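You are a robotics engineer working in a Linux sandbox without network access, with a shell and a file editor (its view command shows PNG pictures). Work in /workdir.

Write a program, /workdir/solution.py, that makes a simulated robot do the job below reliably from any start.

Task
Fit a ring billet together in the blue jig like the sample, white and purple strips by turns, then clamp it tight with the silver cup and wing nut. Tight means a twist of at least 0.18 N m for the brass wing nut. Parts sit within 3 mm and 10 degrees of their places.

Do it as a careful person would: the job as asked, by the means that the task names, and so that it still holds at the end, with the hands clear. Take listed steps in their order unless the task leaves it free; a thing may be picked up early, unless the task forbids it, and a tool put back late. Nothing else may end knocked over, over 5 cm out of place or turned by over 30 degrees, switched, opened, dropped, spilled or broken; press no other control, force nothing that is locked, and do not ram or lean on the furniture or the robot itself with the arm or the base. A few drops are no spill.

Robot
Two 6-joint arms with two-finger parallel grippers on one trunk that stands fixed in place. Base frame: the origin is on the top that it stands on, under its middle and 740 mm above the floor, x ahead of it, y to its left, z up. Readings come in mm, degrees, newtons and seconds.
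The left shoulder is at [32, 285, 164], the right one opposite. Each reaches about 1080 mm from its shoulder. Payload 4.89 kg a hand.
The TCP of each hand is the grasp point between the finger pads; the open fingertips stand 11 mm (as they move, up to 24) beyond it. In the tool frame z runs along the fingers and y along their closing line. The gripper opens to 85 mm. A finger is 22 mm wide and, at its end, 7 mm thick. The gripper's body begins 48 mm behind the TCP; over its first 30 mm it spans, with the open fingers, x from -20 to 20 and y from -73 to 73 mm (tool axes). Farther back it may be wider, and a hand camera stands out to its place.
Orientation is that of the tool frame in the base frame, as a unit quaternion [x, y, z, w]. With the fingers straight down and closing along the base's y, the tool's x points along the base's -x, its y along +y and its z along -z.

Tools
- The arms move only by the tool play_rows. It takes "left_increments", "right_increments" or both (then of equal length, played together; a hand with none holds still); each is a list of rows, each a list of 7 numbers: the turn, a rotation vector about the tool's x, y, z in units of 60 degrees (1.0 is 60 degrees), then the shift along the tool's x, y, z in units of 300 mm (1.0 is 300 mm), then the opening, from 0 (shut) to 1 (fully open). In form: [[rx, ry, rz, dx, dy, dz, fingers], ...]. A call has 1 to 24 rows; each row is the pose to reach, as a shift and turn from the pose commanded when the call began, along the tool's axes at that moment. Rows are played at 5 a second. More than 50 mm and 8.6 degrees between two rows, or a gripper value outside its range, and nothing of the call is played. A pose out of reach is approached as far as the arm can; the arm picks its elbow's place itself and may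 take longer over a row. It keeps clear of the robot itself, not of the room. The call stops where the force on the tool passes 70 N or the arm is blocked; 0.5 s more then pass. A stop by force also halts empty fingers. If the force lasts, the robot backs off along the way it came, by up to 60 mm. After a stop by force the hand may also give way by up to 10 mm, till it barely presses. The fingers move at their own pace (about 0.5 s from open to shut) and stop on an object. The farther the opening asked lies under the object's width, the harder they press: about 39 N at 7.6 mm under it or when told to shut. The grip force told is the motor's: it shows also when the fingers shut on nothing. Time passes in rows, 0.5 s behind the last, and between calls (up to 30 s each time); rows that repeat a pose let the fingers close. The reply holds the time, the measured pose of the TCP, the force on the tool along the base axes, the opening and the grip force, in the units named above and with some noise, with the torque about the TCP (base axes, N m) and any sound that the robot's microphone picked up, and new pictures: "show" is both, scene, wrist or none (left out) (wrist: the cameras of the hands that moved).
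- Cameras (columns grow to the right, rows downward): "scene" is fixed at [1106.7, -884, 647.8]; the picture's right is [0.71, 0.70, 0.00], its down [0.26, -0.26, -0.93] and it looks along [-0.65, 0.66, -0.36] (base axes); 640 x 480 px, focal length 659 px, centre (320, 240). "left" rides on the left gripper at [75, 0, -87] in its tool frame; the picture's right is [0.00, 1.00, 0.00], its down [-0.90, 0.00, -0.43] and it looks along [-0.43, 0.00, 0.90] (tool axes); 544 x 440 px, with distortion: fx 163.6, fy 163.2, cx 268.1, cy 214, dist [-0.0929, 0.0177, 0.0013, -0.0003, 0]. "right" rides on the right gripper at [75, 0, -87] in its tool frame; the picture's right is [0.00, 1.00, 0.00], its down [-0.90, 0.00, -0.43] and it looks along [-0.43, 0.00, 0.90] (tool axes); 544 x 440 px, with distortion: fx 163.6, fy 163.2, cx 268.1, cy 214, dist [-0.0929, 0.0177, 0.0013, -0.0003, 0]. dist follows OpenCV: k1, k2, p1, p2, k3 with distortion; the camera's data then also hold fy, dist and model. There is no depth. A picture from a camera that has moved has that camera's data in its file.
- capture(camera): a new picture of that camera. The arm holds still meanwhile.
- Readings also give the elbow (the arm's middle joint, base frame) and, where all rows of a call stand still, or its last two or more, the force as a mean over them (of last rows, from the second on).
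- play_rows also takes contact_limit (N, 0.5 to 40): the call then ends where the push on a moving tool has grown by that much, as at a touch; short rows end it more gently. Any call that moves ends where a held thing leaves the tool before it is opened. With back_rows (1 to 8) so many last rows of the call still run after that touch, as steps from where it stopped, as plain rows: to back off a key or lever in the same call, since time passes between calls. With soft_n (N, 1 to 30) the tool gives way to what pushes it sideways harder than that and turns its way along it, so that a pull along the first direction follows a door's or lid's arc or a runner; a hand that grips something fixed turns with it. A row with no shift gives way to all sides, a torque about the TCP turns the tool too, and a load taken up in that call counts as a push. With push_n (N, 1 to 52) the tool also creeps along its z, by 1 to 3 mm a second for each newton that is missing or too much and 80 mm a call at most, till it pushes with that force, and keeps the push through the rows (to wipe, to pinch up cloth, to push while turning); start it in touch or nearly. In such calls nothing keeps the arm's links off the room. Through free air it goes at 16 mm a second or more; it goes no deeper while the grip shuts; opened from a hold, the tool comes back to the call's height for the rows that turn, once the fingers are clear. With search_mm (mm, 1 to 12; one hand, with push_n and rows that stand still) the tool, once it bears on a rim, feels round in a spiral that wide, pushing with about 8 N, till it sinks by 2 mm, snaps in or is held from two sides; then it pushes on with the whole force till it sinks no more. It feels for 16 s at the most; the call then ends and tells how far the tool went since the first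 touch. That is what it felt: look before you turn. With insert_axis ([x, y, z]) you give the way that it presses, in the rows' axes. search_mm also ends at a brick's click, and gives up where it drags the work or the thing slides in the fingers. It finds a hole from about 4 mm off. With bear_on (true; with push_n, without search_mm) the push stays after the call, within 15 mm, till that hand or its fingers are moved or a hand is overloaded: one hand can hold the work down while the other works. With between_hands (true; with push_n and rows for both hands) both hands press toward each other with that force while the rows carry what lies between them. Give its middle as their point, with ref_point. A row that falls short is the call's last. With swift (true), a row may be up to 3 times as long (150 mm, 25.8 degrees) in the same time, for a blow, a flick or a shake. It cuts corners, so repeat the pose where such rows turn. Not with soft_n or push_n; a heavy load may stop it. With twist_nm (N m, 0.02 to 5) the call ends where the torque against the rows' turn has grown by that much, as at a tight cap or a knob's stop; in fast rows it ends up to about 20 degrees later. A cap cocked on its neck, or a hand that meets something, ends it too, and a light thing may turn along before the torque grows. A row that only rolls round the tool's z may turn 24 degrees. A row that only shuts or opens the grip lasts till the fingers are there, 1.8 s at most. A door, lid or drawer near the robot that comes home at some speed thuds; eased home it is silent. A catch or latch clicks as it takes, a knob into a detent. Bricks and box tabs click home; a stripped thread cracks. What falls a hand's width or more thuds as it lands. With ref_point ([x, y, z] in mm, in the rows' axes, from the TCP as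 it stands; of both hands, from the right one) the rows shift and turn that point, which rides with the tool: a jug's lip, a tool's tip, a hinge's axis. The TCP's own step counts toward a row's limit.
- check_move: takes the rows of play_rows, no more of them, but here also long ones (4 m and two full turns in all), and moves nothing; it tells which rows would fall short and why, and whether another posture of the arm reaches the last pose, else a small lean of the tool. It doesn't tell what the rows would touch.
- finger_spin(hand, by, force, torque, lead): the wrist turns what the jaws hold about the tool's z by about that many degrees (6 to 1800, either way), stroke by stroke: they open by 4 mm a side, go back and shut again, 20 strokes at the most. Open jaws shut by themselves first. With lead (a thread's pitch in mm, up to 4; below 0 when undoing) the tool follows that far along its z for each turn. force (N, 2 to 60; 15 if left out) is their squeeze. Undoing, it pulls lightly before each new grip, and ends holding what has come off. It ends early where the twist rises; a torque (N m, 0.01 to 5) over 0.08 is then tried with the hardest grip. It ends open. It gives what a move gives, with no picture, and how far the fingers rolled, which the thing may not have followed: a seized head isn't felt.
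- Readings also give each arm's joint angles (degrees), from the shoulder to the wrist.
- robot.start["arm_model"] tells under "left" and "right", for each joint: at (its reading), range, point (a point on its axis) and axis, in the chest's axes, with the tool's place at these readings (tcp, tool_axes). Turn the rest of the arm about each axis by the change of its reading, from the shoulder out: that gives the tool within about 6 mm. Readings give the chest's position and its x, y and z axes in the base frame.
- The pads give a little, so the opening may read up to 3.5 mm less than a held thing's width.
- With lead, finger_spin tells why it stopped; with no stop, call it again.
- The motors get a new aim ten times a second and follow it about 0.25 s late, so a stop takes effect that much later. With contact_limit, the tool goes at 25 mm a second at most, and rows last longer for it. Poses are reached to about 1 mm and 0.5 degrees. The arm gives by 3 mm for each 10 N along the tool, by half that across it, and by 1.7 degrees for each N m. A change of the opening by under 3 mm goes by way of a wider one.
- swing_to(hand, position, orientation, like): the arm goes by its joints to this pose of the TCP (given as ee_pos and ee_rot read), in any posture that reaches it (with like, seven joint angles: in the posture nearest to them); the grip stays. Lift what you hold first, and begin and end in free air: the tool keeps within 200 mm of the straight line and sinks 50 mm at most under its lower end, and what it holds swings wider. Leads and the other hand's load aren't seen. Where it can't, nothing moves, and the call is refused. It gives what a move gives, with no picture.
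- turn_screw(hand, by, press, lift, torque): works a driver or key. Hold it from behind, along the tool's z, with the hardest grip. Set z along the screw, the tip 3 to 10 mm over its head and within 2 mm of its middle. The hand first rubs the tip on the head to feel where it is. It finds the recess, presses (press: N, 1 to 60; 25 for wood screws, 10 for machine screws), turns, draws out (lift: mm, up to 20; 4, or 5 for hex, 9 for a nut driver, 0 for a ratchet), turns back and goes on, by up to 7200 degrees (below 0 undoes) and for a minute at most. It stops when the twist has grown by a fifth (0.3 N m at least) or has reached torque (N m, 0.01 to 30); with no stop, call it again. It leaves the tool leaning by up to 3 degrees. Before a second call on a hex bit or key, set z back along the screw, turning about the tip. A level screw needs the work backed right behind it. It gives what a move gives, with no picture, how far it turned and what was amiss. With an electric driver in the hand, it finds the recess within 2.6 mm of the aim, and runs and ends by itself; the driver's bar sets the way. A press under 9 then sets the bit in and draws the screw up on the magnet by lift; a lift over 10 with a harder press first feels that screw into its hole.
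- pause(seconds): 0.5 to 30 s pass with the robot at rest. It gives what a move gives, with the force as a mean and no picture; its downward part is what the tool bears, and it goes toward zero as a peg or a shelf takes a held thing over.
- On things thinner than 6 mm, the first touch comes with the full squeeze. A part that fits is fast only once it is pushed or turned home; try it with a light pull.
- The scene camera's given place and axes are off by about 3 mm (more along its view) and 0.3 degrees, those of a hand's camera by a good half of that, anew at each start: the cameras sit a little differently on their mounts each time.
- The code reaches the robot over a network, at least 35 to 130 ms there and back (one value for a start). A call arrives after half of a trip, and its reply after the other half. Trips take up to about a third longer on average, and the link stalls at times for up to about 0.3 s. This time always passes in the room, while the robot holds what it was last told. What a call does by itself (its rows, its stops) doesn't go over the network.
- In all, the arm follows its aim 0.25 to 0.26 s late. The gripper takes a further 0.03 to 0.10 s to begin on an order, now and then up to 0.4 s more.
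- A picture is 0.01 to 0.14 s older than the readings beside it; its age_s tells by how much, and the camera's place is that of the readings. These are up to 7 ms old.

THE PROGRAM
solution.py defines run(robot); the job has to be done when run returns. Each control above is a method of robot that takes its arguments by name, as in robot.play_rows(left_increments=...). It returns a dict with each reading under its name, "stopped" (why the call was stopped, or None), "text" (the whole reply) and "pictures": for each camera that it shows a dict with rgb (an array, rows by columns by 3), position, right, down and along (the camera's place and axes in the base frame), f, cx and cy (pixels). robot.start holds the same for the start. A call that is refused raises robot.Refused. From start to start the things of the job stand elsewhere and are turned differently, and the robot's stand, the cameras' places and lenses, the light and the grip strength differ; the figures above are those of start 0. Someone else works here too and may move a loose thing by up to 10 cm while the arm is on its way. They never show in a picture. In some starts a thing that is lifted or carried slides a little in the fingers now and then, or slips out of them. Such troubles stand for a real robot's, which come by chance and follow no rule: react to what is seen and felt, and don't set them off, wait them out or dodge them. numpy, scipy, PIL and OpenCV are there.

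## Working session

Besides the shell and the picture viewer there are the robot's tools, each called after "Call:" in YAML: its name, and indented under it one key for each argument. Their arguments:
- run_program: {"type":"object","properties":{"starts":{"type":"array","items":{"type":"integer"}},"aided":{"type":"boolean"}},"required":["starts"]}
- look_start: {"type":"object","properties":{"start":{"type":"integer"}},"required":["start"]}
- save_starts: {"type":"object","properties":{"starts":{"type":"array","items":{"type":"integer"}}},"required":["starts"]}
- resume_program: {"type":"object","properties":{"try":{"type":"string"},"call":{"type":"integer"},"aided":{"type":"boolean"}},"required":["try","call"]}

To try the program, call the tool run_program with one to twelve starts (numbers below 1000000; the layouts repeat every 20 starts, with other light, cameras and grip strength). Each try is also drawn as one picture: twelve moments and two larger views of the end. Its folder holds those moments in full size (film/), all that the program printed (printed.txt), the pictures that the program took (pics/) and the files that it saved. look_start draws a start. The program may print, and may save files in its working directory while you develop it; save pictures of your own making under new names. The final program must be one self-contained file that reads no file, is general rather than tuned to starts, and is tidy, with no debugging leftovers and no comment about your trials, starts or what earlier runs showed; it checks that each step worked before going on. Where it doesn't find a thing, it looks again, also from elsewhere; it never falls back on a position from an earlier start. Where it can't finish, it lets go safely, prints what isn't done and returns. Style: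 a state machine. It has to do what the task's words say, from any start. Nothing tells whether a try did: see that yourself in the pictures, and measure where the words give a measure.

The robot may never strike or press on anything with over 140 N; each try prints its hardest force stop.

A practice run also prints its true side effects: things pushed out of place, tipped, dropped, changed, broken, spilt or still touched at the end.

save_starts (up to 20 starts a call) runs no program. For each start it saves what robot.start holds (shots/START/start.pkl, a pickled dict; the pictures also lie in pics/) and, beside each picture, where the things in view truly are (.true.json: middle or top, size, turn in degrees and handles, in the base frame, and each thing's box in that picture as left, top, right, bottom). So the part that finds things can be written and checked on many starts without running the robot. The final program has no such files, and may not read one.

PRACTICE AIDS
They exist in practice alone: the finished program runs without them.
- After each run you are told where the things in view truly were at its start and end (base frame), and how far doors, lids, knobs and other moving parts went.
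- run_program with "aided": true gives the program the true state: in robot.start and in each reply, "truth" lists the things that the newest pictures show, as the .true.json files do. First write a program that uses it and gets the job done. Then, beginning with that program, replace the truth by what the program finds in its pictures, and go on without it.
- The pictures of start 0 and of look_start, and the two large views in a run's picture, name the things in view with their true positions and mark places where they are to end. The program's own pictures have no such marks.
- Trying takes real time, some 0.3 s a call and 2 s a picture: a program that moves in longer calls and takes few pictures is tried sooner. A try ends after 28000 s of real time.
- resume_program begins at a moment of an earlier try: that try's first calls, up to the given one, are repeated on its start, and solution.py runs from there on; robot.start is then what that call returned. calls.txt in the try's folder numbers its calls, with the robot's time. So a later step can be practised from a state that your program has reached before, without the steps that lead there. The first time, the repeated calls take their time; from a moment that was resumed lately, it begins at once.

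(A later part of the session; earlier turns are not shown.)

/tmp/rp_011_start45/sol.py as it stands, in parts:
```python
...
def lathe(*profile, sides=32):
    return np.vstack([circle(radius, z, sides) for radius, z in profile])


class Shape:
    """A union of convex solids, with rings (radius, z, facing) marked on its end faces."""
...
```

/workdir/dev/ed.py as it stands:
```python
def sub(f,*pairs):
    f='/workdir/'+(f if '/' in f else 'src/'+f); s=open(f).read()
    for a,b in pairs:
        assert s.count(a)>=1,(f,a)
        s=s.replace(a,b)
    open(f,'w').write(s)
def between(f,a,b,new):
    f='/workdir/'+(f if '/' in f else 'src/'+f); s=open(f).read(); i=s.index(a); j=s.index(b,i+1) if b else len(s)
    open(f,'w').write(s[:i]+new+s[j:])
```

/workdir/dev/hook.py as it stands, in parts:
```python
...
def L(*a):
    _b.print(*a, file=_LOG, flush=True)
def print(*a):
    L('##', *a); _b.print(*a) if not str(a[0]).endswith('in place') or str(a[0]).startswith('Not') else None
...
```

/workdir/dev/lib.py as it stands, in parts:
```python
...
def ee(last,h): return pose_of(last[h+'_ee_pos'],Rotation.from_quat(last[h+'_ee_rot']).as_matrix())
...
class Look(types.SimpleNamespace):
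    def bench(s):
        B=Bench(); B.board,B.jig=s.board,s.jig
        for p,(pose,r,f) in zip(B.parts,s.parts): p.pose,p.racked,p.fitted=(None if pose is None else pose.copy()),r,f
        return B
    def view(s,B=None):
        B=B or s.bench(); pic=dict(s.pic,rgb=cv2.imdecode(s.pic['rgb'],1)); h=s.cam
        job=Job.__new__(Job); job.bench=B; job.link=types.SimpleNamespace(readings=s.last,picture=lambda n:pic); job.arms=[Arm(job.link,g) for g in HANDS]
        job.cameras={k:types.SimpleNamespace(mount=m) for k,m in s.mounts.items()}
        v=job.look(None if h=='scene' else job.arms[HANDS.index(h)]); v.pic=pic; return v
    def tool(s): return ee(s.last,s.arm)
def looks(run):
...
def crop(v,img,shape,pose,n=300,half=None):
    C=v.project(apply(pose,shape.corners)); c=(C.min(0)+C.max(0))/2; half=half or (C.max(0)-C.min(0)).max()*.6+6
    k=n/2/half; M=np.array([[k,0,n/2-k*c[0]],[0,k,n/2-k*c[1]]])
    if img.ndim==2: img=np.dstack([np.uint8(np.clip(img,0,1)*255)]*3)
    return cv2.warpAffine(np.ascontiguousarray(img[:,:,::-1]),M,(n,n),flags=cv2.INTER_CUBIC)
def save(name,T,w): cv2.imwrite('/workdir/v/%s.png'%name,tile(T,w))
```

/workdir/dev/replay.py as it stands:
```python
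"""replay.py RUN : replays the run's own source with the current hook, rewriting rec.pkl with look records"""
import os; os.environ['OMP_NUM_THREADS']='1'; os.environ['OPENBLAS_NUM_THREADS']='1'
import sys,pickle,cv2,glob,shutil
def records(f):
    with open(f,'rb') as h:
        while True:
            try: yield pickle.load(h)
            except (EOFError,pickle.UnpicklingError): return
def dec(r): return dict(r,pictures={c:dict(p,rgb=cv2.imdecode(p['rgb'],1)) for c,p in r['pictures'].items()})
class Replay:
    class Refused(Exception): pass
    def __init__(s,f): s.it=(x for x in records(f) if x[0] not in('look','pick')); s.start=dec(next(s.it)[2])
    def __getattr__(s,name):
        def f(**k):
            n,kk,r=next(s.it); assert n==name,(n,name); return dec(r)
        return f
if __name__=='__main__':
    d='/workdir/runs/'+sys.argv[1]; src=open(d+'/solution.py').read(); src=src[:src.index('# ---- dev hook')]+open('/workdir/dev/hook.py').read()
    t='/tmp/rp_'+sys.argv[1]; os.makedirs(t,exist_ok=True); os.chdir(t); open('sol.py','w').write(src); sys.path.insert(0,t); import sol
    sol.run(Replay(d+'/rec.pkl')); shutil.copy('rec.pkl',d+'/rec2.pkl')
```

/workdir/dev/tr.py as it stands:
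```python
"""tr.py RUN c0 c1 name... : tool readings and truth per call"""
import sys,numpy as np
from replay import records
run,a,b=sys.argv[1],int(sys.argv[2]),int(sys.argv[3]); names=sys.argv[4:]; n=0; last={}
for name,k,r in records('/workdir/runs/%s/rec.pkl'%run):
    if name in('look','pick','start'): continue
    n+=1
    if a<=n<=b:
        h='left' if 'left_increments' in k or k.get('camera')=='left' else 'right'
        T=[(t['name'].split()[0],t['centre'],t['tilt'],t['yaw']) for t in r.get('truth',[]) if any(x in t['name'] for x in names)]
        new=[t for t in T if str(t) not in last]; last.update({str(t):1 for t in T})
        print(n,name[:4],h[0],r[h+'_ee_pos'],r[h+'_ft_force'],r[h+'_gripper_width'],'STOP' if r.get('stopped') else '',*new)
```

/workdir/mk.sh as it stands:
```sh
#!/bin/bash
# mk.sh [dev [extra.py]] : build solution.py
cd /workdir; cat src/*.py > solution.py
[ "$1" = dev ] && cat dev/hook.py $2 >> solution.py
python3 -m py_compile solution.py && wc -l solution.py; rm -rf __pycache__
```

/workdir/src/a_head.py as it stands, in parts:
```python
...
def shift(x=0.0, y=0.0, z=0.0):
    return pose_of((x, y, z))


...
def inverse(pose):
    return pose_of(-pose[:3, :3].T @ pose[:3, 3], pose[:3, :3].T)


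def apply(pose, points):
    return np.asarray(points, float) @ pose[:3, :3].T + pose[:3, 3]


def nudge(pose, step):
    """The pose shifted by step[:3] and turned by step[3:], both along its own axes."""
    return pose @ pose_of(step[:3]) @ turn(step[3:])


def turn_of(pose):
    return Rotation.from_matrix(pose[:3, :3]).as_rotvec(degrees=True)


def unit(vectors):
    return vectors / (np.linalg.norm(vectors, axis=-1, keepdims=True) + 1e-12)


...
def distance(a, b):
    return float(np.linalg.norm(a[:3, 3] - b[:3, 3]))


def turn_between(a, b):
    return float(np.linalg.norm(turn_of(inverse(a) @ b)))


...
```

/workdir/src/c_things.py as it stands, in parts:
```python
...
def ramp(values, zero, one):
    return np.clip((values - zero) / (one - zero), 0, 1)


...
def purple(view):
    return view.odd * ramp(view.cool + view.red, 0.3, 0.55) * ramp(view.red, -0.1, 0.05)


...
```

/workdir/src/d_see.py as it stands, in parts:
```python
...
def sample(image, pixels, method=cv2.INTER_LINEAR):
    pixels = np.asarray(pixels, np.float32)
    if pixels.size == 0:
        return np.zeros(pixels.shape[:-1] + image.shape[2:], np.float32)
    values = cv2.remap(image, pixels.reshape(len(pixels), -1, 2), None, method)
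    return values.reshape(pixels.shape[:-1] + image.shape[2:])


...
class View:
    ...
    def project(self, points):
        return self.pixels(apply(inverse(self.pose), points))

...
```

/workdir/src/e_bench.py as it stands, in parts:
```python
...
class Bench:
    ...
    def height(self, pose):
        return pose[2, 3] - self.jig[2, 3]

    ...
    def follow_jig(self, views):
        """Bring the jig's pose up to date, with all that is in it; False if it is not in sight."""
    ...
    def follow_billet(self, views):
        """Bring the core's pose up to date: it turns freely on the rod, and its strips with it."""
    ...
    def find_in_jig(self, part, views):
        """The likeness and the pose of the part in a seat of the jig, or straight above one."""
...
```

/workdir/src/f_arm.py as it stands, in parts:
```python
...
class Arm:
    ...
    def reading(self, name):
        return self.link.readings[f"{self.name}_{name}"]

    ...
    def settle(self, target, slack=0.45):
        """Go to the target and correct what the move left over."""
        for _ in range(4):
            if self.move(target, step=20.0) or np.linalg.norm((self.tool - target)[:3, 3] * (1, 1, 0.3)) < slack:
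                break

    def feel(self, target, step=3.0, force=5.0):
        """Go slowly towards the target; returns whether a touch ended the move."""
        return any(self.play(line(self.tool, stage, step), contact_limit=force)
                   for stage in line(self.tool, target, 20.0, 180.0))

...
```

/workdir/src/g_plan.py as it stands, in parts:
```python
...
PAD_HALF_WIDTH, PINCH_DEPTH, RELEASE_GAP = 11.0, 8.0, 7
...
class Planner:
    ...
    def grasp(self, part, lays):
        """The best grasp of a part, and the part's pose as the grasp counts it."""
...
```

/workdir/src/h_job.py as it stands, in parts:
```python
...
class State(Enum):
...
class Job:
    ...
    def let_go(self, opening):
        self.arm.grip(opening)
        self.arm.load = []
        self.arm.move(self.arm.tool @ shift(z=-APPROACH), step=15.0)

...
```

```bash
cd /workdir/dev && sed -i "s/    if a<=n<=b:/    if a<=n<=b and name!='capture':/" tr.py && python3 tr.py 013_start47 172 187 white core jig | cut -c1-260
```

```text
172 play r [340.4, -8.0, 221.0] [-0.5, -0.1, 0.9] 7.6  ('blue', [332.0, 10.0, 64.0], 0, 90.0) ('slotted', [332.0, 10.0, 55.0], 0, 173.0) ('white', [317.0, 12.0, 62.0], 0, 82.0) ('white', [339.0, -5.0, 178.0], 0, 23.0) ('white', [341.0, 22.0, 62.0], 0, 142.0)
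175 play r [338.2, -4.9, 208.1] [0.1, 0.1, 0.0] 7.6  ('white', [337.0, -2.0, 165.0], 0, 22.0)
176 play r [338.2, -5.1, 209.1] [0.6, 0.2, -0.2] 7.6  ('white', [337.0, -2.0, 166.0], 0, 22.0)
177 play r [340.0, -5.9, 209.1] [0.0, 0.3, 0.0] 7.6  ('white', [339.0, -3.0, 166.0], 0, 22.0)
178 play r [338.9, -5.7, 195.5] [-0.3, -0.2, 0.3] 7.6  ('white', [338.0, -3.0, 152.0], 0, 22.0)
179 play r [339.9, -5.4, 181.9] [-0.3, -0.1, 0.4] 7.6  ('white', [339.0, -2.0, 139.0], 0, 22.0)
180 play r [338.7, -6.7, 167.9] [0.4, 0.2, 0.1] 7.6  ('white', [338.0, -4.0, 125.0], 0, 23.0)
181 play r [340.1, -6.1, 168.6] [-0.3, -0.4, 0.0] 7.6  ('white', [339.0, -3.0, 126.0], 0, 23.0)
182 play r [338.9, -5.8, 168.5] [-0.1, -0.3, -0.1] 7.6  ('white', [338.0, -3.0, 125.0], 0, 22.0)
183 play r [338.4, -5.1, 165.2] [1.0, -0.2, 0.5] 7.6 STOP ('white', [337.0, -2.0, 122.0], 0, 22.0)
184 play r [340.4, -6.8, 122.9] [-0.5, 0.4, 2.1] 7.6 STOP ('slotted', [332.0, 11.0, 55.0], 0, 174.0) ('white', [339.0, -3.0, 80.0], 1, 23.0)
185 play r [340.4, -6.8, 123.1] [0.3, -0.2, 0.5] 14.9  ('slotted', [332.0, 10.0, 55.0], 0, 174.0) ('white', [317.0, 11.0, 62.0], 0, 85.0) ('white', [393.0, -36.0, 13.0], 90, -161.0) ('white', [340.0, 22.0, 62.0], 0, 144.0)
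186 play r [340.9, -8.8, 167.8] [-0.8, 0.4, -0.5] 14.9  ('white', [393.0, -36.0, 13.0], 90, -172.0)
187 play r [405.7, 8.4, 167.4] [-0.6, 0.3, -0.7] 14.9 
```

```bash
cd /workdir; for r in runs/013_start*; do echo == $r; grep -A1 -e '^AIM .* strip' $r/log.txt | grep locate_held | sed 's/  */ /g' | cut -c14-130; done | head -70; grep -l "search_mm" runs/01[23]*/log.txt
```

```text
== runs/013_start43
0.43 d=[-0.1 0. -0.1] [-0. -0. -0.] [295. 111.1 177.6] tilt 0.1 yaw 14.8 | err [ 0. 0.1 -0.4] tilt 0 yaw 105.0 (0.3s)
0.38 d=[-0.1 0. -0.1] [-0. 0. -0.] [269.6 105.5 177.7] tilt 0.4 yaw 12.8 | err [-0.4 0.5 -0.3] tilt 0 yaw 103.0 (0.3s
0.45 d=[ 0.1 -0.1 -0. ] [0. 0. 0.] [278.6 96.4 176. ] tilt 0.5 yaw 73.7 | err [ 0.6 -0.6 -0. ] tilt 1 yaw 163.0 (0.4s
0.39 d=[-0.2 -0. -0. ] [-0. -0.1 -0.1] [293.3 99.5 176.2] tilt 0.1 yaw -45.1 | err [-0.7 0.5 0.2] tilt 1 yaw 45.0 (0.
0.51 d=[ 0.2 -0. -0.1] [-0. 0.1 -0.3] [271.7 117.5 173.1] tilt 0.4 yaw 44.1 | err [-0.3 -0.5 0.1] tilt 0 yaw 135.0 (0
0.41 d=[ 0. -0.1 -0. ] [ 0.1 -0. 0.1] [286.4 123.2 175.2] tilt 0.2 yaw -15.3 | err [-0.6 -0.8 0.2] tilt 0 yaw 74.0 (0
== runs/013_start47
0.50 d=[-0.3 0. -0.1] [-0. -0. -0.1] [318.1 9.9 175.5] tilt 0.1 yaw -10.0 | err [ 0.1 -0.1 -0.5] tilt 0 yaw 80.0 (0.4
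0.43 d=[-0.2 -0. -0. ] [ 0. -0.2 -0.2] [347.2 7.3 176.3] tilt 0.1 yaw -8.7 | err [0.2 0.3 0.3] tilt 0 yaw 81.0 (0.4s)
0.53 d=[-0.2 0.1 -0. ] [-0. 0. -0.3] [343.2 21.6 175.4] tilt 0.2 yaw 50.3 | err [ 0.2 -0.4 0.4] tilt 0 yaw 141.0 (0.3
0.39 d=[ 0.1 -0. -0. ] [ 0. 0.2 -0.1] [324.2 -0.5 178.3] tilt 0.5 yaw 53.9 | err [ 0.2 0.5 -0.7] tilt 0 yaw 143.0 (0.
0.42 d=[-0. -0.1 -0. ] [-0. 0.1 -0.2] [338.8 -4.7 178. ] tilt 0.2 yaw -66.3 | err [-0.2 0.3 -0. ] tilt 0 yaw 23.0 (0.
0.27 d=[0.2 1. 0.2] [-0.1 0.2 -1.5] [339.2 -2.3 177.1] tilt 1.1 yaw 24.6 | err [-1.8 -0.3 0.1] tilt 0 yaw -65.0 (0.3s
0.40 d=[-0.1 0. -0. ] [-0. -0. -0.1] [327.9 23.2 177.5] tilt 0.3 yaw 117.4 | err [-0.1 0.2 0.5] tilt 0 yaw -153.0 (0.
== runs/013_start48
0.38 d=[-0.1 -0. -0.1] [-0. 0.2 -0. ] [330.8 75.4 177. ] tilt 0.3 yaw 0.2 | err [-0.2 -0.6 -0. ] tilt 0 yaw 89.0 (0.3
0.31 d=[-0. 0. -0.] [0. 0.1 0.1] [332.7 45.9 176.6] tilt 0.1 yaw 1.9 | err [-0.3 -0.1 -0.4] tilt 0 yaw 92.0 (0.4s)
0.44 d=[ 0.1 -0.1 -0.1] [ 0. 0.1 -0.1] [319.6 53.4 176.9] tilt 0.1 yaw 31.6 | err [-0.4 0.4 -0.1] tilt 0 yaw 121.0 (0
0.35 d=[-0.2 0. 0. ] [-0. -0.2 -0.1] [343.4 69. 176.4] tilt 0.4 yaw 31.8 | err [ 0.4 -0. 0.4] tilt 0 yaw 121.0 (0.4s)
0.54 d=[ 0.3 0. -0.1] [-0. 0.1 0.2] [344.2 53. 177. ] tilt 0.3 yaw 61.2 | err [ 0.2 0. -0. ] tilt 0 yaw 151.0 (0.5s)
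0.38 d=[-0.2 0. -0.1] [-0. -0.1 0. ] [319.9 66.7 178.1] tilt 0.1 yaw -28.1 | err [-1.1 -0.3 0.1] tilt 0 yaw 61.0 (0.5
== runs/013_start51
0.41 d=[ 0.2 -0. 0. ] [0. 0. 0.1] [255. 66.4 178.9] tilt 0.4 yaw -15.0 | err [-0. 0.4 0.9] tilt 1 yaw 75.0 (0.3s)
0.34 d=[ 0. -0.1 -0. ] [ 0.1 -0. -0.1] [263.6 94.2 178.2] tilt 0.4 yaw -16.9 | err [-0.4 0.2 0.2] tilt 0 yaw 72.0 (0.
0.52 d=[ 0.1 0.1 -0. ] [-0. -0. -0.] [274.2 83.8 176.1] tilt 0.4 yaw 14.0 | err [ 0.2 -0.2 0.1] tilt 0 yaw 103.0 (0.4
0.36 d=[-0.2 -0.1 -0. ] [ 0. -0.1 -0.2] [269.3 69.9 177.4] tilt 0.1 yaw 43.3 | err [ 0.3 -0.1 0.4] tilt 0 yaw 133.0 (
0.52 d=[ 0. -0.1 -0.1] [ 0.1 -0.1 -0. ] [248.7 90.9 175.7] tilt 0.1 yaw 43.5 | err [ 0.7 -0.1 -0.3] tilt 0 yaw 133.0 
0.39 d=[-0. -0.1 -0. ] [ 0.1 -0. -0.2] [243.3 78.7 174.5] tilt 0.2 yaw 13.9 | err [-0.7 0.7 0.5] tilt 0 yaw 104.0 (0.
== runs/013_start54
0.40 d=[ 0.2 -0.2 -0.1] [ 0.1 0.1 -0.2] [353.9 64.2 176.6] tilt 0.4 yaw 0.3 | err [-0.1 -0.8 -0.4] tilt 0 yaw 89.0 (0
0.40 d=[ 0.1 -0.2 -0. ] [ 0. 0.1 -0.2] [353.2 35.3 177.4] tilt 0.2 yaw 0.9 | err [ 0.2 -0.7 0.4] tilt 0 yaw 92.0 (0.4
0.42 d=[-0.2 -0.1 -0. ] [ 0. -0. -0.4] [340.4 43.5 176.2] tilt 0.4 yaw 30.3 | err [ 0.4 -0.5 0.2] tilt 0 yaw 119.0 (0
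0.43 d=[ 0.2 -0.1 0. ] [ 0. 0. -0.2] [339.9 59. 178.1] tilt 0.1 yaw 59.1 | err [-0.1 -0. 0.1] tilt 0 yaw 149.0 (0.4s)
0.52 d=[-0.4 -0.3 -0.1] [ 0.1 -0.1 -0.3] [365.3 42.2 176.9] tilt 0.2 yaw -32.4 | err [-0.7 0.2 -0.1] tilt 0 yaw 56.0 
0.40 d=[-1.7 -0.2 -0.5] [ 0.1 -0.6 -0.3] [367.1 55.9 177.8] tilt 0.5 yaw 27.9 | err [ 0.1 -0.1 0.8] tilt 0 yaw 117.0 
== runs/013_start56
0.46 d=[ 0.2 0.1 -0. ] [-0.1 0.2 0.1] [280.9 -60.2 179.2] tilt 0.3 yaw 42.3 | err [-0.1 0.8 0.2] tilt 0 yaw 133.0 (0.
0.42 d=[-0.1 0. -0.1] [ 0. -0.1 -0.2] [257.5 -78.3 175.8] tilt 0.5 yaw 42.8 | err [ 0.5 0.7 -0.2] tilt 0 yaw 132.0 (0
0.36 d=[-0. 0. -0.] [ 0.1 -0. 0. ] [271.8 -84. 179.2] tilt 0.2 yaw 12.3 | err [-0.2 0. 0.2] tilt 0 yaw 102.0 (0.3s)
0.50 d=[-0.3 0. -0. ] [-0. -0.1 0.2] [283.1 -74.5 176.3] tilt 0.2 yaw -19.1 | err [ 0.1 0.5 -0.7] tilt 0 yaw 71.0 (0.
0.44 d=[-0. 0. -0.1] [0. 0.1 0.3] [255. -65.1 178.2] tilt 0.2 yaw 70.1 | err [ 0. -0.1 0.2] tilt 0 yaw 160.0 (0.5s)
0.44 d=[ 0. 0.1 -0.1] [-0. 0.2 0.1] [268.4 -54.9 175. ] tilt 0.1 yaw 10.4 | err [ 0.4 0.1 -0. ] tilt 1 yaw 99.0 (0.4s
== runs/013_start59
0.57 d=[-0.5 0.1 -0.1] [ 0. -0.2 0.1] [237.3 28.5 177.4] tilt 0.2 yaw 60.3 | err [ 0.3 -0.5 0.4] tilt 0 yaw 150.0 (0.
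0.42 d=[-0.1 0. -0. ] [-0. -0. 0.] [262.3 13.6 177.1] tilt 0.1 yaw 61.4 | err [ 0.3 -0.4 0.1] tilt 0 yaw 152.0 (0.4s)
0.47 d=[-0.1 -0.1 -0. ] [ 0.1 -0.1 -0. ] [249.7 6.9 177.1] tilt 0.4 yaw 0.2 | err [-0.3 -0.1 0.1] tilt 0 yaw 90.0 (0.
0.44 d=[-0. -0. -0.] [ 0. 0.1 -0.1] [236.8 15.4 177. ] tilt 0.1 yaw 29.1 | err [-0.2 0.4 0. ] tilt 0 yaw 119.0 (0.4s)
0.47 d=[ 0.3 0.1 -0. ] [-0. 0.2 0.1] [260.7 27.6 177.4] tilt 0.4 yaw 28.5 | err [-0.3 -0.4 0.4] tilt 0 yaw 118.0 (0.4
0.43 d=[-0. -0. -0.] [0. 0. 0.1] [249.6 34.8 178.9] tilt 0.4 yaw 88.1 | err [-0.4 -0.2 -0.1] tilt 0 yaw 179.0 (0.4s)
== runs/013_start60
0.40 d=[-0.4 -0. -0. ] [ 0. -0. 0.] [296.2 13.7 177.7] tilt 0.2 yaw 0.6 | err [ 0.2 -0.3 0.7] tilt 0 yaw 90.0 (0.3s)
0.41 d=[ 0.1 0.1 -0. ] [-0. 0. 0.3] [294.9 -16.5 179. ] tilt 0.3 yaw 0.5 | err [-0.1 0.5 0. ] tilt 0 yaw 89.0 (0.3s)
0.43 d=[-0.3 0.2 -0.1] [-0. -0.1 0.1] [309.4 -10.2 178.2] tilt 0.2 yaw 60.7 | err [ 0.4 -0.2 0.2] tilt 0 yaw 151.0 (0
0.54 d=[-0. 0.1 -0.1] [-0.1 0.3 0.1] [286.5 5.9 174.9] tilt 0.2 yaw 61.1 | err [ 0.5 -0.1 -0.1] tilt 0 yaw 151.0 (0.5
0.52 d=[ 0.3 -0.1 -0. ] [ 0. 0.2 -0.3] [286.8 -9.8 171.9] tilt 0.4 yaw 31.5 | err [-1.2 0.2 -0.1] tilt 0 yaw 121.0 (0
0.44 d=[ 0.4 -0. 0. ] [-0. 0.1 -0.1] [307.8 2.2 179.6] tilt 0.4 yaw 30.9 | err [-0.2 0.2 -0.4] tilt 0 yaw 120.0 (0.4s
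runs/013_start47/log.txt
runs/013_start51/log.txt
runs/013_start60/log.txt
```

```bash
cd /workdir/dev && cat > t15.py <<'E'
from lib import *
import sys
def calls(run):
    last=None; out=[]; n=0
    for name,k,r in records('/workdir/runs/%s/rec.pkl'%run):
        if name in('look','pick'): continue
        if name=='start': last=r; continue
        n+=1
        if name!='play_rows': continue
        h='left' if 'left_increments' in k else 'right'; rows=np.array(k[h+'_increments']); a=ee(last,h); b=ee(r,h)
        want=nudge(a,np.r_[rows[-1,3:6]*300,rows[-1,:3]*60])
        out.append(dict(n=n,h=h,a=a,b=b,want=want,k={x:y for x,y in k.items() if 'incr' not in x},stop=r['stopped'],rows=len(rows),text=r['text'],F=r[h+'_ft_force'],q0=np.array(last[h+'_joint angles']),q1=np.array(r[h+'_joint angles']))); last=r
    return out
if __name__=='__main__':
  for run in sorted(glob.glob('/workdir/runs/013_start*')):
    C=calls(os.path.basename(run))
    ok=lambda c: not c['stop'] and 'push_n' not in c['k'] and distance(c['a'],c['want'])<25 and turn_between(c['a'],c['want'])<2 and np.linalg.norm(c['F'])<2 and distance(c['a'],c['want'])>0.01
    D=lambda c:(c['b']-c['want'])[:3,3]
    E=np.array([D(c) for c in C if ok(c)]); P=np.array([(D(c),D(d)) for c,d in zip(C,C[1:]) if ok(c) and ok(d) and c['h']==d['h']])
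    print(run[-7:],len(E),'std',E.std(0),'mean',E.mean(0),'lag1',[round(np.corrcoef(P[:,0,i],P[:,1,i])[0,1],2) for i in range(3)], 'small', np.array([D(c) for c in C if ok(c) and distance(c['a'],c['want'])<3]).std(0))
  C=calls('013_start47')
  for c in C:
    if 140<=c['n']<=183: print(c['n'],c['rows'],'req',(c['want']-c['a'])[:3,3],'err',(c['b']-c['want'])[:3,3],'rot req',turn_of(c['want']@inverse(c['a'])),'err',turn_of(c['b']@inverse(c['want'])),*c['k'])
E
python3 t15.py
```

```text
start43 150 std [0.6  0.78 0.74] mean [-0.03  0.05  0.  ] lag1 [np.float64(-0.15), np.float64(-0.28), np.float64(-0.14)] small [0.47 0.62 0.58]
start47 148 std [0.67 0.71 0.69] mean [-0.   -0.02 -0.  ] lag1 [np.float64(-0.28), np.float64(-0.26), np.float64(-0.29)] small [0.57 0.55 0.48]
start48 90 std [0.4  0.45 0.45] mean [ 0.01 -0.01  0.01] lag1 [np.float64(-0.29), np.float64(-0.3), np.float64(-0.37)] small [0.38 0.56 0.47]
start51 143 std [0.57 0.55 0.57] mean [-0.01  0.01  0.02] lag1 [np.float64(-0.28), np.float64(-0.38), np.float64(-0.31)] small [0.39 0.44 0.49]
start54 138 std [0.42 0.38 0.39] mean [ 0.01 -0.02  0.  ] lag1 [np.float64(-0.26), np.float64(-0.2), np.float64(-0.28)] small [0.41 0.35 0.31]
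start56 135 std [0.6  0.58 0.58] mean [-0.04  0.05 -0.07] lag1 [np.float64(-0.22), np.float64(-0.24), np.float64(-0.32)] small [0.46 0.4  0.45]
start59 128 std [0.49 0.43 0.44] mean [ 0.03 -0.    0.03] lag1 [np.float64(-0.51), np.float64(-0.37), np.float64(-0.44)] small [0.29 0.42 0.46]
start60 162 std [0.65 0.64 0.71] mean [ 0.07 -0.02  0.  ] lag1 [np.float64(-0.17), np.float64(-0.12), np.float64(-0.19)] small [0.52 0.53 0.48]
140 2 req [ 0.44 -0.8   1.47] err [ 0.26 -0.3   1.13] rot req [ 0.11  0.12 -0.37] err [-0.23 -0.12 -0.09]
141 4 req [ -0.13   0.15 -15.56] err [ 0.63 -0.65 -1.04] rot req [0.11 0.06 0.04] err [-0.11 -0.06 -0.04] contact_limit
142 4 req [ -0.76   0.8  -14.53] err [-0.34 -0.   -0.07] rot req [0.23 0.12 0.09] err [ 0.34  0.01 -0.09] contact_limit
143 1 req [0. 0. 0.] err [-0.1  0.   0.1] rot req [0. 0. 0.] err [0. 0. 0.]
144 4 req [-0.  0. 30.] err [ 0.4 -0.6 -0. ] rot req [0. 0. 0.] err [0. 0. 0.]
145 11 req [-28.85 145.73 101.  ] err [1.25 0.77 1.3 ] rot req [-0.31 -0.17 50.64] err [0.2  0.37 0.02]
148 2 req [ -1.36  -0.89 -12.36] err [-0.54  0.09 -0.94] rot req [-0.04 -0.46 -0.14] err [-0.11 -0.01  0.14]
149 4 req [  0.18  -0.03 -13.35] err [-0.08  0.33 -0.55] rot req [ 0.04  0.   -0.05] err [-0.04 -0.    0.05] contact_limit
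150 4 req [  0.26  -0.36 -12.8 ] err [ 1.14 -0.04 -1.1 ] rot req [ 0.07  0.   -0.09] err [-0.07 -0.    0.09] contact_limit
151 4 req [ -0.96   0.01 -12.26] err [-1.44 -0.31  0.06] rot req [ 0.11  0.01 -0.14] err [-0.11 -0.01  0.14] contact_limit
152 2 req [ 1.44  0.31 -0.06] err [-0.04 -0.01  0.16] rot req [ 0.11  0.01 -0.14] err [ 0.3  -0.31 -0.38]
153 5 req [  0.01   0.   -14.03] err [ 1.09 -0.6   0.73] rot req [-0.1   0.1   0.13] err [ 0.1  -0.1  -0.13] contact_limit
154 5 req [ -1.07   0.6  -14.76] err [-0.53  0.1   0.56] rot req [-0.2   0.21  0.25] err [-0.06  0.05  0.26] contact_limit
155 5 req [  0.54  -0.09 -14.59] err [-0.04 -0.01 -0.41] rot req [-0.04  0.06 -0.14] err [-0.32  0.15  0.14] contact_limit
156 1 req [0. 0. 0.] err [0. 0. 0.] rot req [0. 0. 0.] err [0. 0. 0.]
157 4 req [ 0.04  0.12 45.  ] err [-1.54  0.38  0.1 ] rot req [0. 0. 0.] err [0. 0. 0.]
158 12 req [241.7 292.4 231.9] err [ 1.6 -4.9 -0.4] rot req [  0.12  -0.12 -53.75] err [-0.11 -0.11 -0.23]
159 18 req [-301.65  297.59 -236.8 ] err [ 0.75 -0.69 -1.  ] rot req [  0.33   0.02 134.77] err [-0.17  0.19 -0.03]
161 2 req [-1.4  5.2  0.5] err [0.1 1.1 0.4] rot req [-0.    0.11  0.23] err [-0.11 -0.11 -0.23]
162 18 req [128.09 -52.75   0.9 ] err [-0.29  0.45 -0.1 ] rot req [  -0.15   -0.29 -134.82] err [ 0.   -0.11  0.  ]
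165 6 req [ -82.08 -110.75  -34.53] err [-1.02  0.85 -0.77] rot req [-0.    0.11  1.64] err [ 0.12 -0.11  0.19]
166 2 req [  1.02  -0.85 -14.23] err [ 1.68 -0.25  0.53] rot req [-0.12  0.11 -0.19] err [ 0.12 -0.11  0.19]
167 2 req [-1.68  0.25 -0.53] err [-0.12  0.45  0.43] rot req [-0.12  0.11 -0.19] err [ 0.12 -0.11 -0.38]
168 4 req [  0.06  -0.23 -15.21] err [ 0.64 -0.67  0.61] rot req [-0.06  0.06  0.19] err [-0.4   0.17 -0.19] contact_limit
169 4 req [ -0.58   0.45 -15.83] err [-1.22  0.45  0.73] rot req [ 0.35 -0.11  0.38] err [ 0.23 -0.11  0.19] contact_limit
170 1 req [0. 0. 0.] err [-0.1  0.   0. ] rot req [0. 0. 0.] err [0. 0. 0.]
171 4 req [ 0.  0. 30.] err [ 0.4 -1.3 -1.2] rot req [0. 0. 0.] err [-0.11 -0.   -0.  ]
172 14 req [ 35.43 144.85 102.2 ] err [ 1.37 -1.75  0.9 ] rot req [ -0.1    0.06 -68.58] err [0.01 0.11 0.25]
175 2 req [ -1.33   1.96 -11.94] err [-0.87  1.14 -0.96] rot req [-0.12 -0.14 -0.42] err [ 0.12  0.14 -0.09]
176 2 req [ 0.87 -1.14  0.96] err [-0.87  0.94  0.04] rot req [-0.12 -0.14  0.09] err [ 0.12  0.14 -0.09]
177 2 req [ 0.87 -0.94 -0.04] err [0.93 0.14 0.04] rot req [-0.12 -0.14  0.09] err [-0.19 -0.33 -0.09]
178 4 req [ -0.31  -0.05 -13.68] err [-0.79  0.25  0.08] rot req [0.06 0.11 0.03] err [-0.06 -0.11 -0.03] contact_limit
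179 4 req [  0.48  -0.29 -13.76] err [0.52 0.59 0.16] rot req [0.13 0.22 0.06] err [ 0.09  0.32 -0.06] contact_limit
180 4 req [ -0.83  -0.64 -13.84] err [-0.37 -0.66 -0.16] rot req [-0.03 -0.21  0.09] err [-0.16 -0.08  0.17] contact_limit
181 2 req [0.37 0.66 0.16] err [ 1.03 -0.06  0.54] rot req [ 0.16  0.08 -0.17] err [-0.16 -0.08  0.17]
182 2 req [-1.03  0.06 -0.54] err [-0.17  0.24  0.44] rot req [ 0.16  0.08 -0.17] err [ 0.35 -0.14 -0.25]
183 5 req [  0.06  -0.08 -14.52] err [-0.56  0.78 11.22] rot req [-0.12  0.05  0.08] err [ 0.15 -0.21 -0.08] contact_limit
```

```bash
cd /workdir/dev && grep -h -B2 -A3 search_mm ../runs/013_start{51,60}/log.txt | cut -c1-100,190-330; cat > t16.py <<'E'
from lib import *
Ls=looks('013_start47'); T=[]
C=Shape([lathe((24,16),(24,46))])
for l in [l for l in Ls if l.state=='calibrate'][1:5]+[l for l in Ls if l.state=='check'][:2]:
    B=l.bench(); v=l.view(B); T.append(crop(v,v.pic['rgb'],C,B.jig,n=400))
save('a',T,3)
E
python3 t16.py
```

```text
INSERT white strip c67 t=113 real=158 cpu=31
     c76 l [253.5, 63.3, 163.9] F [0.0, 0.7, 0.5] Tz -0.01 w 7.5 {'contact_limit': 5.0} STOP []
     c77 l [253.5, 62.0, 109.2] F [-0.5, 0.0, 1.0] Tz 0.0 w 7.5 {'push_n': 8, 'search_mm': 2, 'inserleft tool went since the first touch: [-0.3, -0.8, -54.5]', 'stopped in row 2 (left hand): it sank and bears again, or is held from two sides
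CHECK white strip c79 t=133 real=189 cpu=31
    follow_jig True [258.8  81.4   9. ] 0.52 (0.1s)
    follow_billet [258.7  81.3  55. ] tilt 0.0 yaw 13.1 | err [-0.3  0.3  0. ] tilt 0 yaw -107.0 (0.
--
INSERT cup c252 t=355 real=446 cpu=60
     c257 l [298.5, -3.5, 136.3] F [-0.5, -0.3, 0.0] Tz -0.01 w 47.1 {'contact_limit': 5.0} STOP []
     c258 l [299.2, -3.0, 118.6] F [-1.5, 3.9, 1.8] Tz -0.06 w 47.1 {'push_n': 8, 'search_mm': 2, 'ie left tool went since the first touch: [0.7, 0.8, 0.3]', 'stopped in row 2 (left hand): it sank and bears again, or is held from two sides; 
CHECK cup c260 t=374 real=477 cpu=60
    follow_jig True [297.9  -2.3   9. ] 0.51 (0.1s)
    find_in_jig 0.57 h=82.6 [297.7  -2.8  99.1] tilt 0.1 yaw -1.7 | err [-0.3  0.2  0.1] tilt 0 yaw 
```

View /workdir/v/a.png

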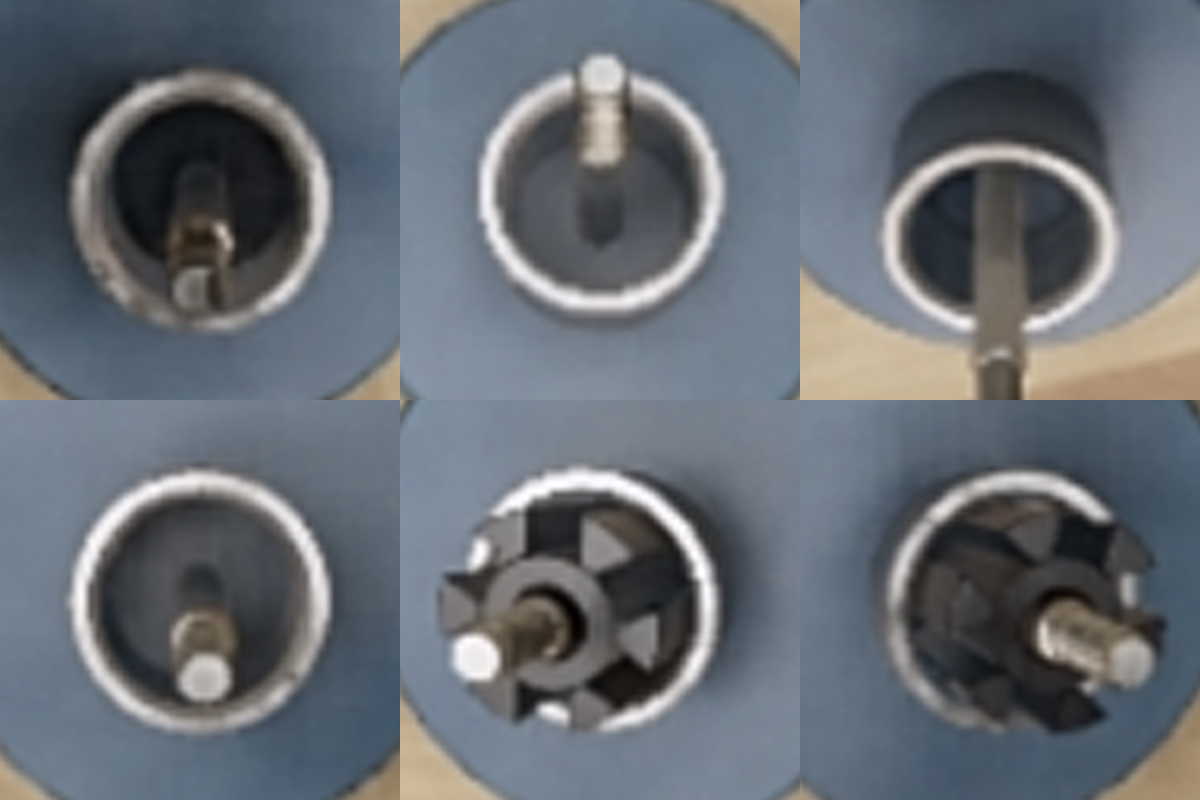

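```bash
cd /workdir/dev && python3 tr.py 013_start47 231 242 white | cut -c1-200; cat > x1.py <<'E'
def trial(robot):
    """release strips at several heights and radial offsets"""
    plans=[(34,0),(40,0),(34,1.5),(46,0),(38,1.0),(30,1.5)]; ins=Job.insert
    def insert(self):
        if self.part not in self.bench.strips or not plans: return ins(self)
        h,r=plans.pop(0); arm,bench,held=self.arm,self.bench,self.grasp.held
        out=unit((self.goal-bench.jig)[:3,3]*(1,1,0))
        tf=lambda h,r: shift(*(out*r))@shift(z=h-bench.height(self.goal))@self.goal@inverse(held)
        arm.settle(tf(120,0),1.0); arm.feel(tf(79,.7),step=4.0)
        for i in range(5):
            arm.settle(tf(79,.7))
            if not arm.feel(tf(60,.7)): break
        s=arm.feel(tf(h,r)); arm.settle(tf(h,r))
        L('   EXP',h,r,'tries',i+1,s,bench.height(arm.tool@held),arm.reading('ft_force'))
        self.let_go(self.grasp.width+RELEASE_GAP); return State.CHECK
    Job.insert=insert
    ch=Job.choose
    def choose(self):
        s=ch(self); return State.WITHDRAW if self.part is self.bench.cup else s
    Job.choose=choose
    Job(robot).run()
E
cat > t17.py <<'E'
from lib import *
# tones of strips' visible points in check views
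for run in sorted(glob.glob('/workdir/runs/013_start*')):
    Ls=looks(os.path.basename(run)); ls=[l for l in Ls if l.state=='check' and l.part==6][:3]
    B=ls[-1].bench(); V=[l.view(B) for l in ls]; B.follow_jig(V); B.follow_billet(V); B.parts[6].pose=B.find_in_jig(B.parts[6],V)[1]
    print(run[-2:])
    for v in V[:2]:
        print('  ',*[('%s%s'%(p.kind.name[0],sample(np.dstack([v.tones,v.odd]),v.project(apply(p.pose,[(0,0,74)])))[0])).replace('  ',' ') for p in B.strips[1::2]+B.strips[:1]])
E
python3 t17.py
```

```text
232 play r [349.3, -24.4, 195.2] [0.2, 1.2, 0.2] 7.6  ('white', [317.0, 11.0, 62.0], 0, 85.0) ('white', [339.0, -2.0, 165.0], 1, -65.0) ('white', [340.0, 22.0, 62.0], 0, 144.0)
233 play r [350.2, -25.7, 195.4] [0.3, -0.4, 0.1] 7.6  ('white', [340.0, -4.0, 165.0], 2, -65.0)
234 play r [349.8, -26.6, 182.6] [0.2, 0.4, 0.4] 7.6  ('white', [339.0, -4.0, 152.0], 2, -65.0)
235 play r [350.2, -25.1, 167.9] [-0.7, 0.4, -0.4] 7.6  ('white', [340.0, -3.0, 138.0], 1, -66.0)
236 play r [349.8, -26.8, 154.8] [0.6, -0.2, 0.1] 7.6  ('white', [340.0, -4.0, 125.0], 1, -65.0)
237 play r [349.7, -25.7, 155.1] [0.1, 0.1, -0.3] 7.6  ('white', [339.0, -3.0, 125.0], 2, -65.0)
238 play r [348.8, -24.9, 136.2] [0.9, -0.4, -0.3] 7.6  ('white', [339.0, -2.0, 106.0], 2, -66.0)
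239 play r [349.4, -26.0, 116.1] [0.1, 0.7, -0.1] 7.6  ('white', [339.0, -3.0, 86.0], 2, -66.0) ('white', [340.0, 22.0, 62.0], 0, 145.0)
240 play r [349.4, -24.9, 98.0] [-0.2, 0.5, 0.7] 7.6  ('white', [317.0, 11.0, 62.0], 0, 86.0) ('white', [339.0, -2.0, 68.0], 1, -66.0)
241 play r [349.4, -24.9, 98.0] [0.1, 0.6, 0.5] 15.3  ('white', [339.0, -3.0, 62.0], 0, -62.0)
242 play r [366.3, -60.4, 120.9] [0.2, -0.1, -0.6] 15.3 
43
   p[-0.37 0.17 0.57 1. ] p[-0.4  0.17 0.56 1. ] p[-0.47 0.19 0.57 1. ] w[ 0.25 -0.13 0.09 1. ]
   p[-0.01 0.04 0.37 1. ] p[-0.04 0.09 0.42 1. ] p[-0.03 0.07 0.39 1. ] w[ 0.38 -0.13 0.08 1. ]
47
   p[-0.25 0.16 0.59 1. ] p[-0.31 0.16 0.59 1. ] p[-0.44 0.22 0.63 1. ] w[ 0.15 -0.13 0.09 1. ]
   p[0.05 0.04 0.56 1. ] p[-0.07 0.14 0.63 1. ] p[0.08 0.02 0.55 1. ] w[ 0.41 -0.18 0.19 1. ]
48
   p[0.03 0.02 0.45 1. ] p[-0.01 0.04 0.45 1. ] p[ 0.1 -0.04 0.39 1. ] w[ 0.38 -0.15 0.14 1. ]
   p[0.01 0.06 0.36 1. ] p[-0.01 0.09 0.38 1. ] p[ 0.05 -0.  0.3  1. ] w[ 0.36 -0.14 0.06 1. ]
51
   p[-0.24 0.25 0.61 1. ] p[-0.15 0.21 0.58 1. ] p[-0.12 0.14 0.52 1. ] w[ 0.42 -0.16 0.12 1. ]
   p[-0.13 0.12 0.47 1. ] p[-0.15 0.15 0.5  1. ] p[-0.18 0.1  0.45 1. ] w[ 0.37 -0.13 0.09 1. ]
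54
   p[-0.09 0.03 0.47 1. ] p[-0.13 0.06 0.49 1. ] p[-0.06 -0.01 0.44 1. ] w[ 0.26 -0.14 0.15 1. ]
   p[-0.09 0.16 0.64 1. ] p[-0.14 0.18 0.65 1. ] p[-0.02 0.09 0.58 1. ] w[ 0.42 -0.18 0.17 1. ]
56
   p[-0.36 0.28 0.64 1. ] p[-0.49 0.28 0.63 1. ] p[-0.31 0.16 0.53 1. ] w[ 0.28 -0.13 0.07 1. ]
   p[-0.03 0.08 0.41 1. ] p[-0.07 0.11 0.43 1. ] p[-0.02 0.04 0.36 1. ] w[ 0.38 -0.13 0.07 1. ]
59
   p[-0.05 -0.  0.43 1. ] p[-0.14 0.08 0.49 1. ] p[-0.17 0.01 0.42 1. ] w[ 0.32 -0.15 0.11 1. ]
   p[-0.05 0.08 0.44 1. ] p[-0.02 0.02 0.38 1. ] p[-0.03 0.02 0.38 1. ] w[ 0.36 -0.14 0.11 1. ]
60
   p[-0.02 0.01 0.46 1. ] p[-0.12 0.03 0.48 1. ] p[ 0.02 -0.04 0.43 1. ] w[ 0.3 -0.16 0.15 1. ]
   p[-0.13 0.17 0.63 1. ] p[-0.18 0.2  0.65 1. ] p[-0.06 0.11 0.59 1. ] w[ 0.43 -0.17 0.15 1. ]
```

```bash
cd /workdir && python3 - <<'E'
import sys; sys.path.insert(0,'dev')
from ed import *
sub('c_things.py',("ramp(view.cool + view.red, 0.3, 0.55) * ramp(view.red, -0.1, 0.05)","ramp(view.cool + view.red, 0.18, 0.34) * ramp(view.red, -0.14, -0.04)"))
E
./mk.sh dev dev/x1.py; cd dev; cat > t18.py <<'E'
from lib import *
# find_in_jig: the part just put in (+), and the next one, which is not there (-)
for run in sorted(glob.glob('/workdir/runs/%s_start*'%sys.argv[1])):
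    Ls=looks(os.path.basename(run)); P=[];N=[]
    for pi in range(9):
        ls=[l for l in Ls if l.state=='check' and l.part==pi][-3:]
        if not ls: continue
        B=ls[-1].bench(); V=[l.view(B) for l in ls]; B.follow_jig(V); p=B.parts[pi]
        if 0<pi<7: B.follow_billet(V)
        s,p.pose=B.find_in_jig(p,V); p.fitted=True; P.append(s)
        if pi<8: N.append(B.find_in_jig(B.parts[pi+1],V)[0])
    print(run[-2:],'+',np.array(P),'-',np.array(N),flush=True)
E
python3 t18.py '01[23]'
```

```text
1765 solution.py
41 + [0.36 0.34 0.37 0.52 0.28 0.54 0.33 0.5  0.37] - [0.03 0.   0.02 0.02 0.   0.   0.03 0.  ]
42 + [0.34 0.3  0.38 0.49 0.27 0.49 0.3  0.53 0.39] - [0.08 0.   0.   0.   0.   0.   0.09 0.  ]
45 + [0.36 0.3  0.37 0.38 0.36 0.47 0.22 0.49 0.4 ] - [0.05 0.   0.05 0.   0.06 0.   0.08 0.  ]
47 + [0.37 0.35 0.37 0.55 0.25 0.37 0.29 0.54] - [0.07 0.   0.01 0.   0.   0.   0.05 0.  ]
43 + [0.35 0.45 0.33 0.5  0.31 0.34 0.29 0.52 0.32] - [0.11 0.   0.05 0.   0.07 0.   0.04 0.04]
47 + [0.36 0.25 0.38 0.39 0.29 0.48 0.27 0.48 0.42] - [0.08 0.   0.07 0.   0.01 0.   0.07 0.  ]
48 + [0.4  0.31 0.4  0.4  0.31 0.54 0.18] - [0.02 0.   0.01 0.   0.06 0.   0.06]
51 + [0.35 0.42 0.25 0.49 0.37 0.38 0.23 0.48 0.34] - [0.07 0.   0.02 0.   0.03 0.   0.03 0.  ]
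54 + [0.4  0.32 0.43 0.48 0.34 0.62 0.32 0.54 0.34] - [0.02 0.   0.03 0.   0.   0.   0.05 0.  ]
56 + [0.38 0.36 0.32 0.52 0.37 0.48 0.21 0.47 0.35] - [0.03 0.   0.01 0.   0.02 0.   0.06 0.  ]
59 + [0.38 0.36 0.35 0.52 0.29 0.49 0.2  0.51 0.37] - [0.01 0.   0.   0.   0.   0.   0.06 0.  ]
60 + [0.42 0.43 0.4  0.56 0.28 0.43 0.28 0.57 0.41] - [0.01 0.   0.   0.02 0.01 0.01 0.04 0.  ]
```

Call:
run_program:
  starts: [47,62,66]
  aided: true

```text
start 47: the program ran to its end; ended at 332 s after 240 calls; force stops 0; side effects: none; picture: runs/014_start47/film.png
truly, at the start (base frame, mm): blue billet jig middle [332.0, 10.0, 64.0], turned 90.0 degrees; slotted black core middle [475.0, 134.0, 30.0], turned -175.0 degrees; white maple strip middle [354.0, -195.0, 46.0], turned 90.0 degrees; purple purpleheart strip middle [354.0, -150.0, 46.0], turned 90.0 degrees; white maple strip middle [300.0, -150.0, 46.0], turned 90.0 degrees; purple purpleheart strip middle [354.0, -105.0, 46.0], turned 90.0 degrees; white maple strip middle [300.0, -105.0, 46.0], turned 90.0 degrees; purple purpleheart strip middle [300.0, -195.0, 46.0], turned 90.0 degrees; silver clamp cup middle [359.0, 123.0, 17.0], turned -83.0 degrees; brass wing nut middle [384.0, 241.0, 19.0], turned 71.0 degrees; glued sample billet middle [282.0, 210.0, 46.0], turned 90.0 degrees; ring billet board middle [332.0, 10.0, 16.0], turned 90.0 degrees
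truly, at the end (base frame, mm): blue billet jig middle [331.0, 10.0, 64.0], turned 90.0 degrees; slotted black core middle [331.0, 10.0, 55.0], turned 169.0 degrees; white maple strip middle [340.0, 21.0, 62.0], turned 140.0 degrees; purple purpleheart strip middle [326.0, 24.0, 62.0], turned 108.0 degrees; white maple strip middle [336.0, -3.0, 62.0], turned 109.0 degrees; purple purpleheart strip middle [321.0, -1.0, 62.0], turned 138.0 degrees; white maple strip middle [316.0, 13.0, 62.0], turned 79.0 degrees; purple purpleheart strip middle [344.0, 7.0, 62.0], turned 78.0 degrees; silver clamp cup middle [359.0, 123.0, 17.0], turned -83.0 degrees; brass wing nut middle [384.0, 241.0, 19.0], turned 71.0 degrees
Not done: a cup is not in place; a wing nut is not in place; the wing nut is not tight

start 62: the program ran to its end; ended at 336 s after 222 calls; force stops 0; side effects: none; picture: runs/014_start62/film.png
truly, at the start (base frame, mm): blue billet jig middle [206.0, -47.0, 64.0], turned 45.0 degrees; slotted black core middle [373.0, -228.0, 30.0], turned 100.0 degrees; white maple strip middle [254.0, -245.0, 46.0], turned 90.0 degrees; purple purpleheart strip middle [254.0, -200.0, 46.0], turned 90.0 degrees; white maple strip middle [200.0, -200.0, 46.0], turned 90.0 degrees; purple purpleheart strip middle [254.0, -155.0, 46.0], turned 90.0 degrees; white maple strip middle [200.0, -155.0, 46.0], turned 90.0 degrees; purple purpleheart strip middle [200.0, -245.0, 46.0], turned 90.0 degrees; silver clamp cup middle [274.0, 72.0, 17.0], turned 90.0 degrees; brass wing nut middle [397.0, 143.0, 10.0], turned -163.0 degrees
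truly, at the end (base frame, mm): blue billet jig middle [204.0, -47.0, 64.0], turned 43.0 degrees; slotted black core middle [203.0, -47.0, 55.0], turned 142.0 degrees; white maple strip middle [217.0, -41.0, 62.0], turned 112.0 degrees; purple purpleheart strip middle [206.0, -33.0, 62.0], turned 172.0 degrees; white maple strip middle [202.0, -61.0, 62.0], turned 174.0 degrees; purple purpleheart strip middle [190.0, -53.0, 62.0], turned 113.0 degrees; white maple strip middle [192.0, -38.0, 62.0], turned 50.0 degrees; purple purpleheart strip middle [214.0, -56.0, 62.0], turned 52.0 degrees; silver clamp cup middle [274.0, 72.0, 17.0], turned 90.0 degrees; brass wing nut middle [397.0, 143.0, 10.0], turned -163.0 degrees
  return _methods._mean(a, axis=axis, dtype=dtype,
  ret = um.true_divide(
solution.py:513: RuntimeWarning: invalid value encountered in cast
  rest = np.clip(rest + 128, 0, 255).astype(np.uint8)
Not done: a cup is not in place; a wing nut is not in place; the wing nut is not tight

start 66: the program ran to its end; ended at 312 s after 225 calls; force stops 0; side effects: none; picture: runs/014_start66/film.png
truly, at the start (base frame, mm): blue billet jig middle [232.0, 110.0, 64.0], turned 90.0 degrees; slotted black core middle [399.0, 44.0, 30.0], turned -76.0 degrees; white maple strip middle [254.0, -95.0, 46.0], turned 90.0 degrees; purple purpleheart strip middle [254.0, -50.0, 46.0], turned 90.0 degrees; white maple strip middle [200.0, -50.0, 46.0], turned 90.0 degrees; purple purpleheart strip middle [254.0, -5.0, 46.0], turned 90.0 degrees; white maple strip middle [200.0, -5.0, 46.0], turned 90.0 degrees; purple purpleheart strip middle [200.0, -95.0, 46.0], turned 90.0 degrees; silver clamp cup middle [393.0, 136.0, 8.0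], turned -42.0 degrees; brass wing nut middle [266.0, 338.0, 19.0], turned 163.0 degrees
truly, at the end (base frame, mm): blue billet jig middle [233.0, 109.0, 64.0], turned 89.0 degrees; slotted black core middle [233.0, 109.0, 55.0], turned -91.0 degrees; white maple strip middle [246.0, 116.0, 62.0], turned 119.0 degrees; purple purpleheart strip middle [246.0, 102.0, 62.0], turned 60.0 degrees; white maple strip middle [222.0, 116.0, 62.0], turned 147.0 degrees; purple purpleheart strip middle [97.0, 92.0, 4.0], turned -17.0 degrees; white maple strip middle [232.0, 57.0, 36.0], turned -91.0 degrees; purple purpleheart strip middle [234.0, 123.0, 62.0], turned 88.0 degrees; silver clamp cup middle [393.0, 136.0, 8.0], turned -42.0 degrees; brass wing nut middle [266.0, 338.0, 19.0], turned 163.0 degrees
Not done: a cup is not in place; a wing nut is not in place; the wing nut is not tight
```

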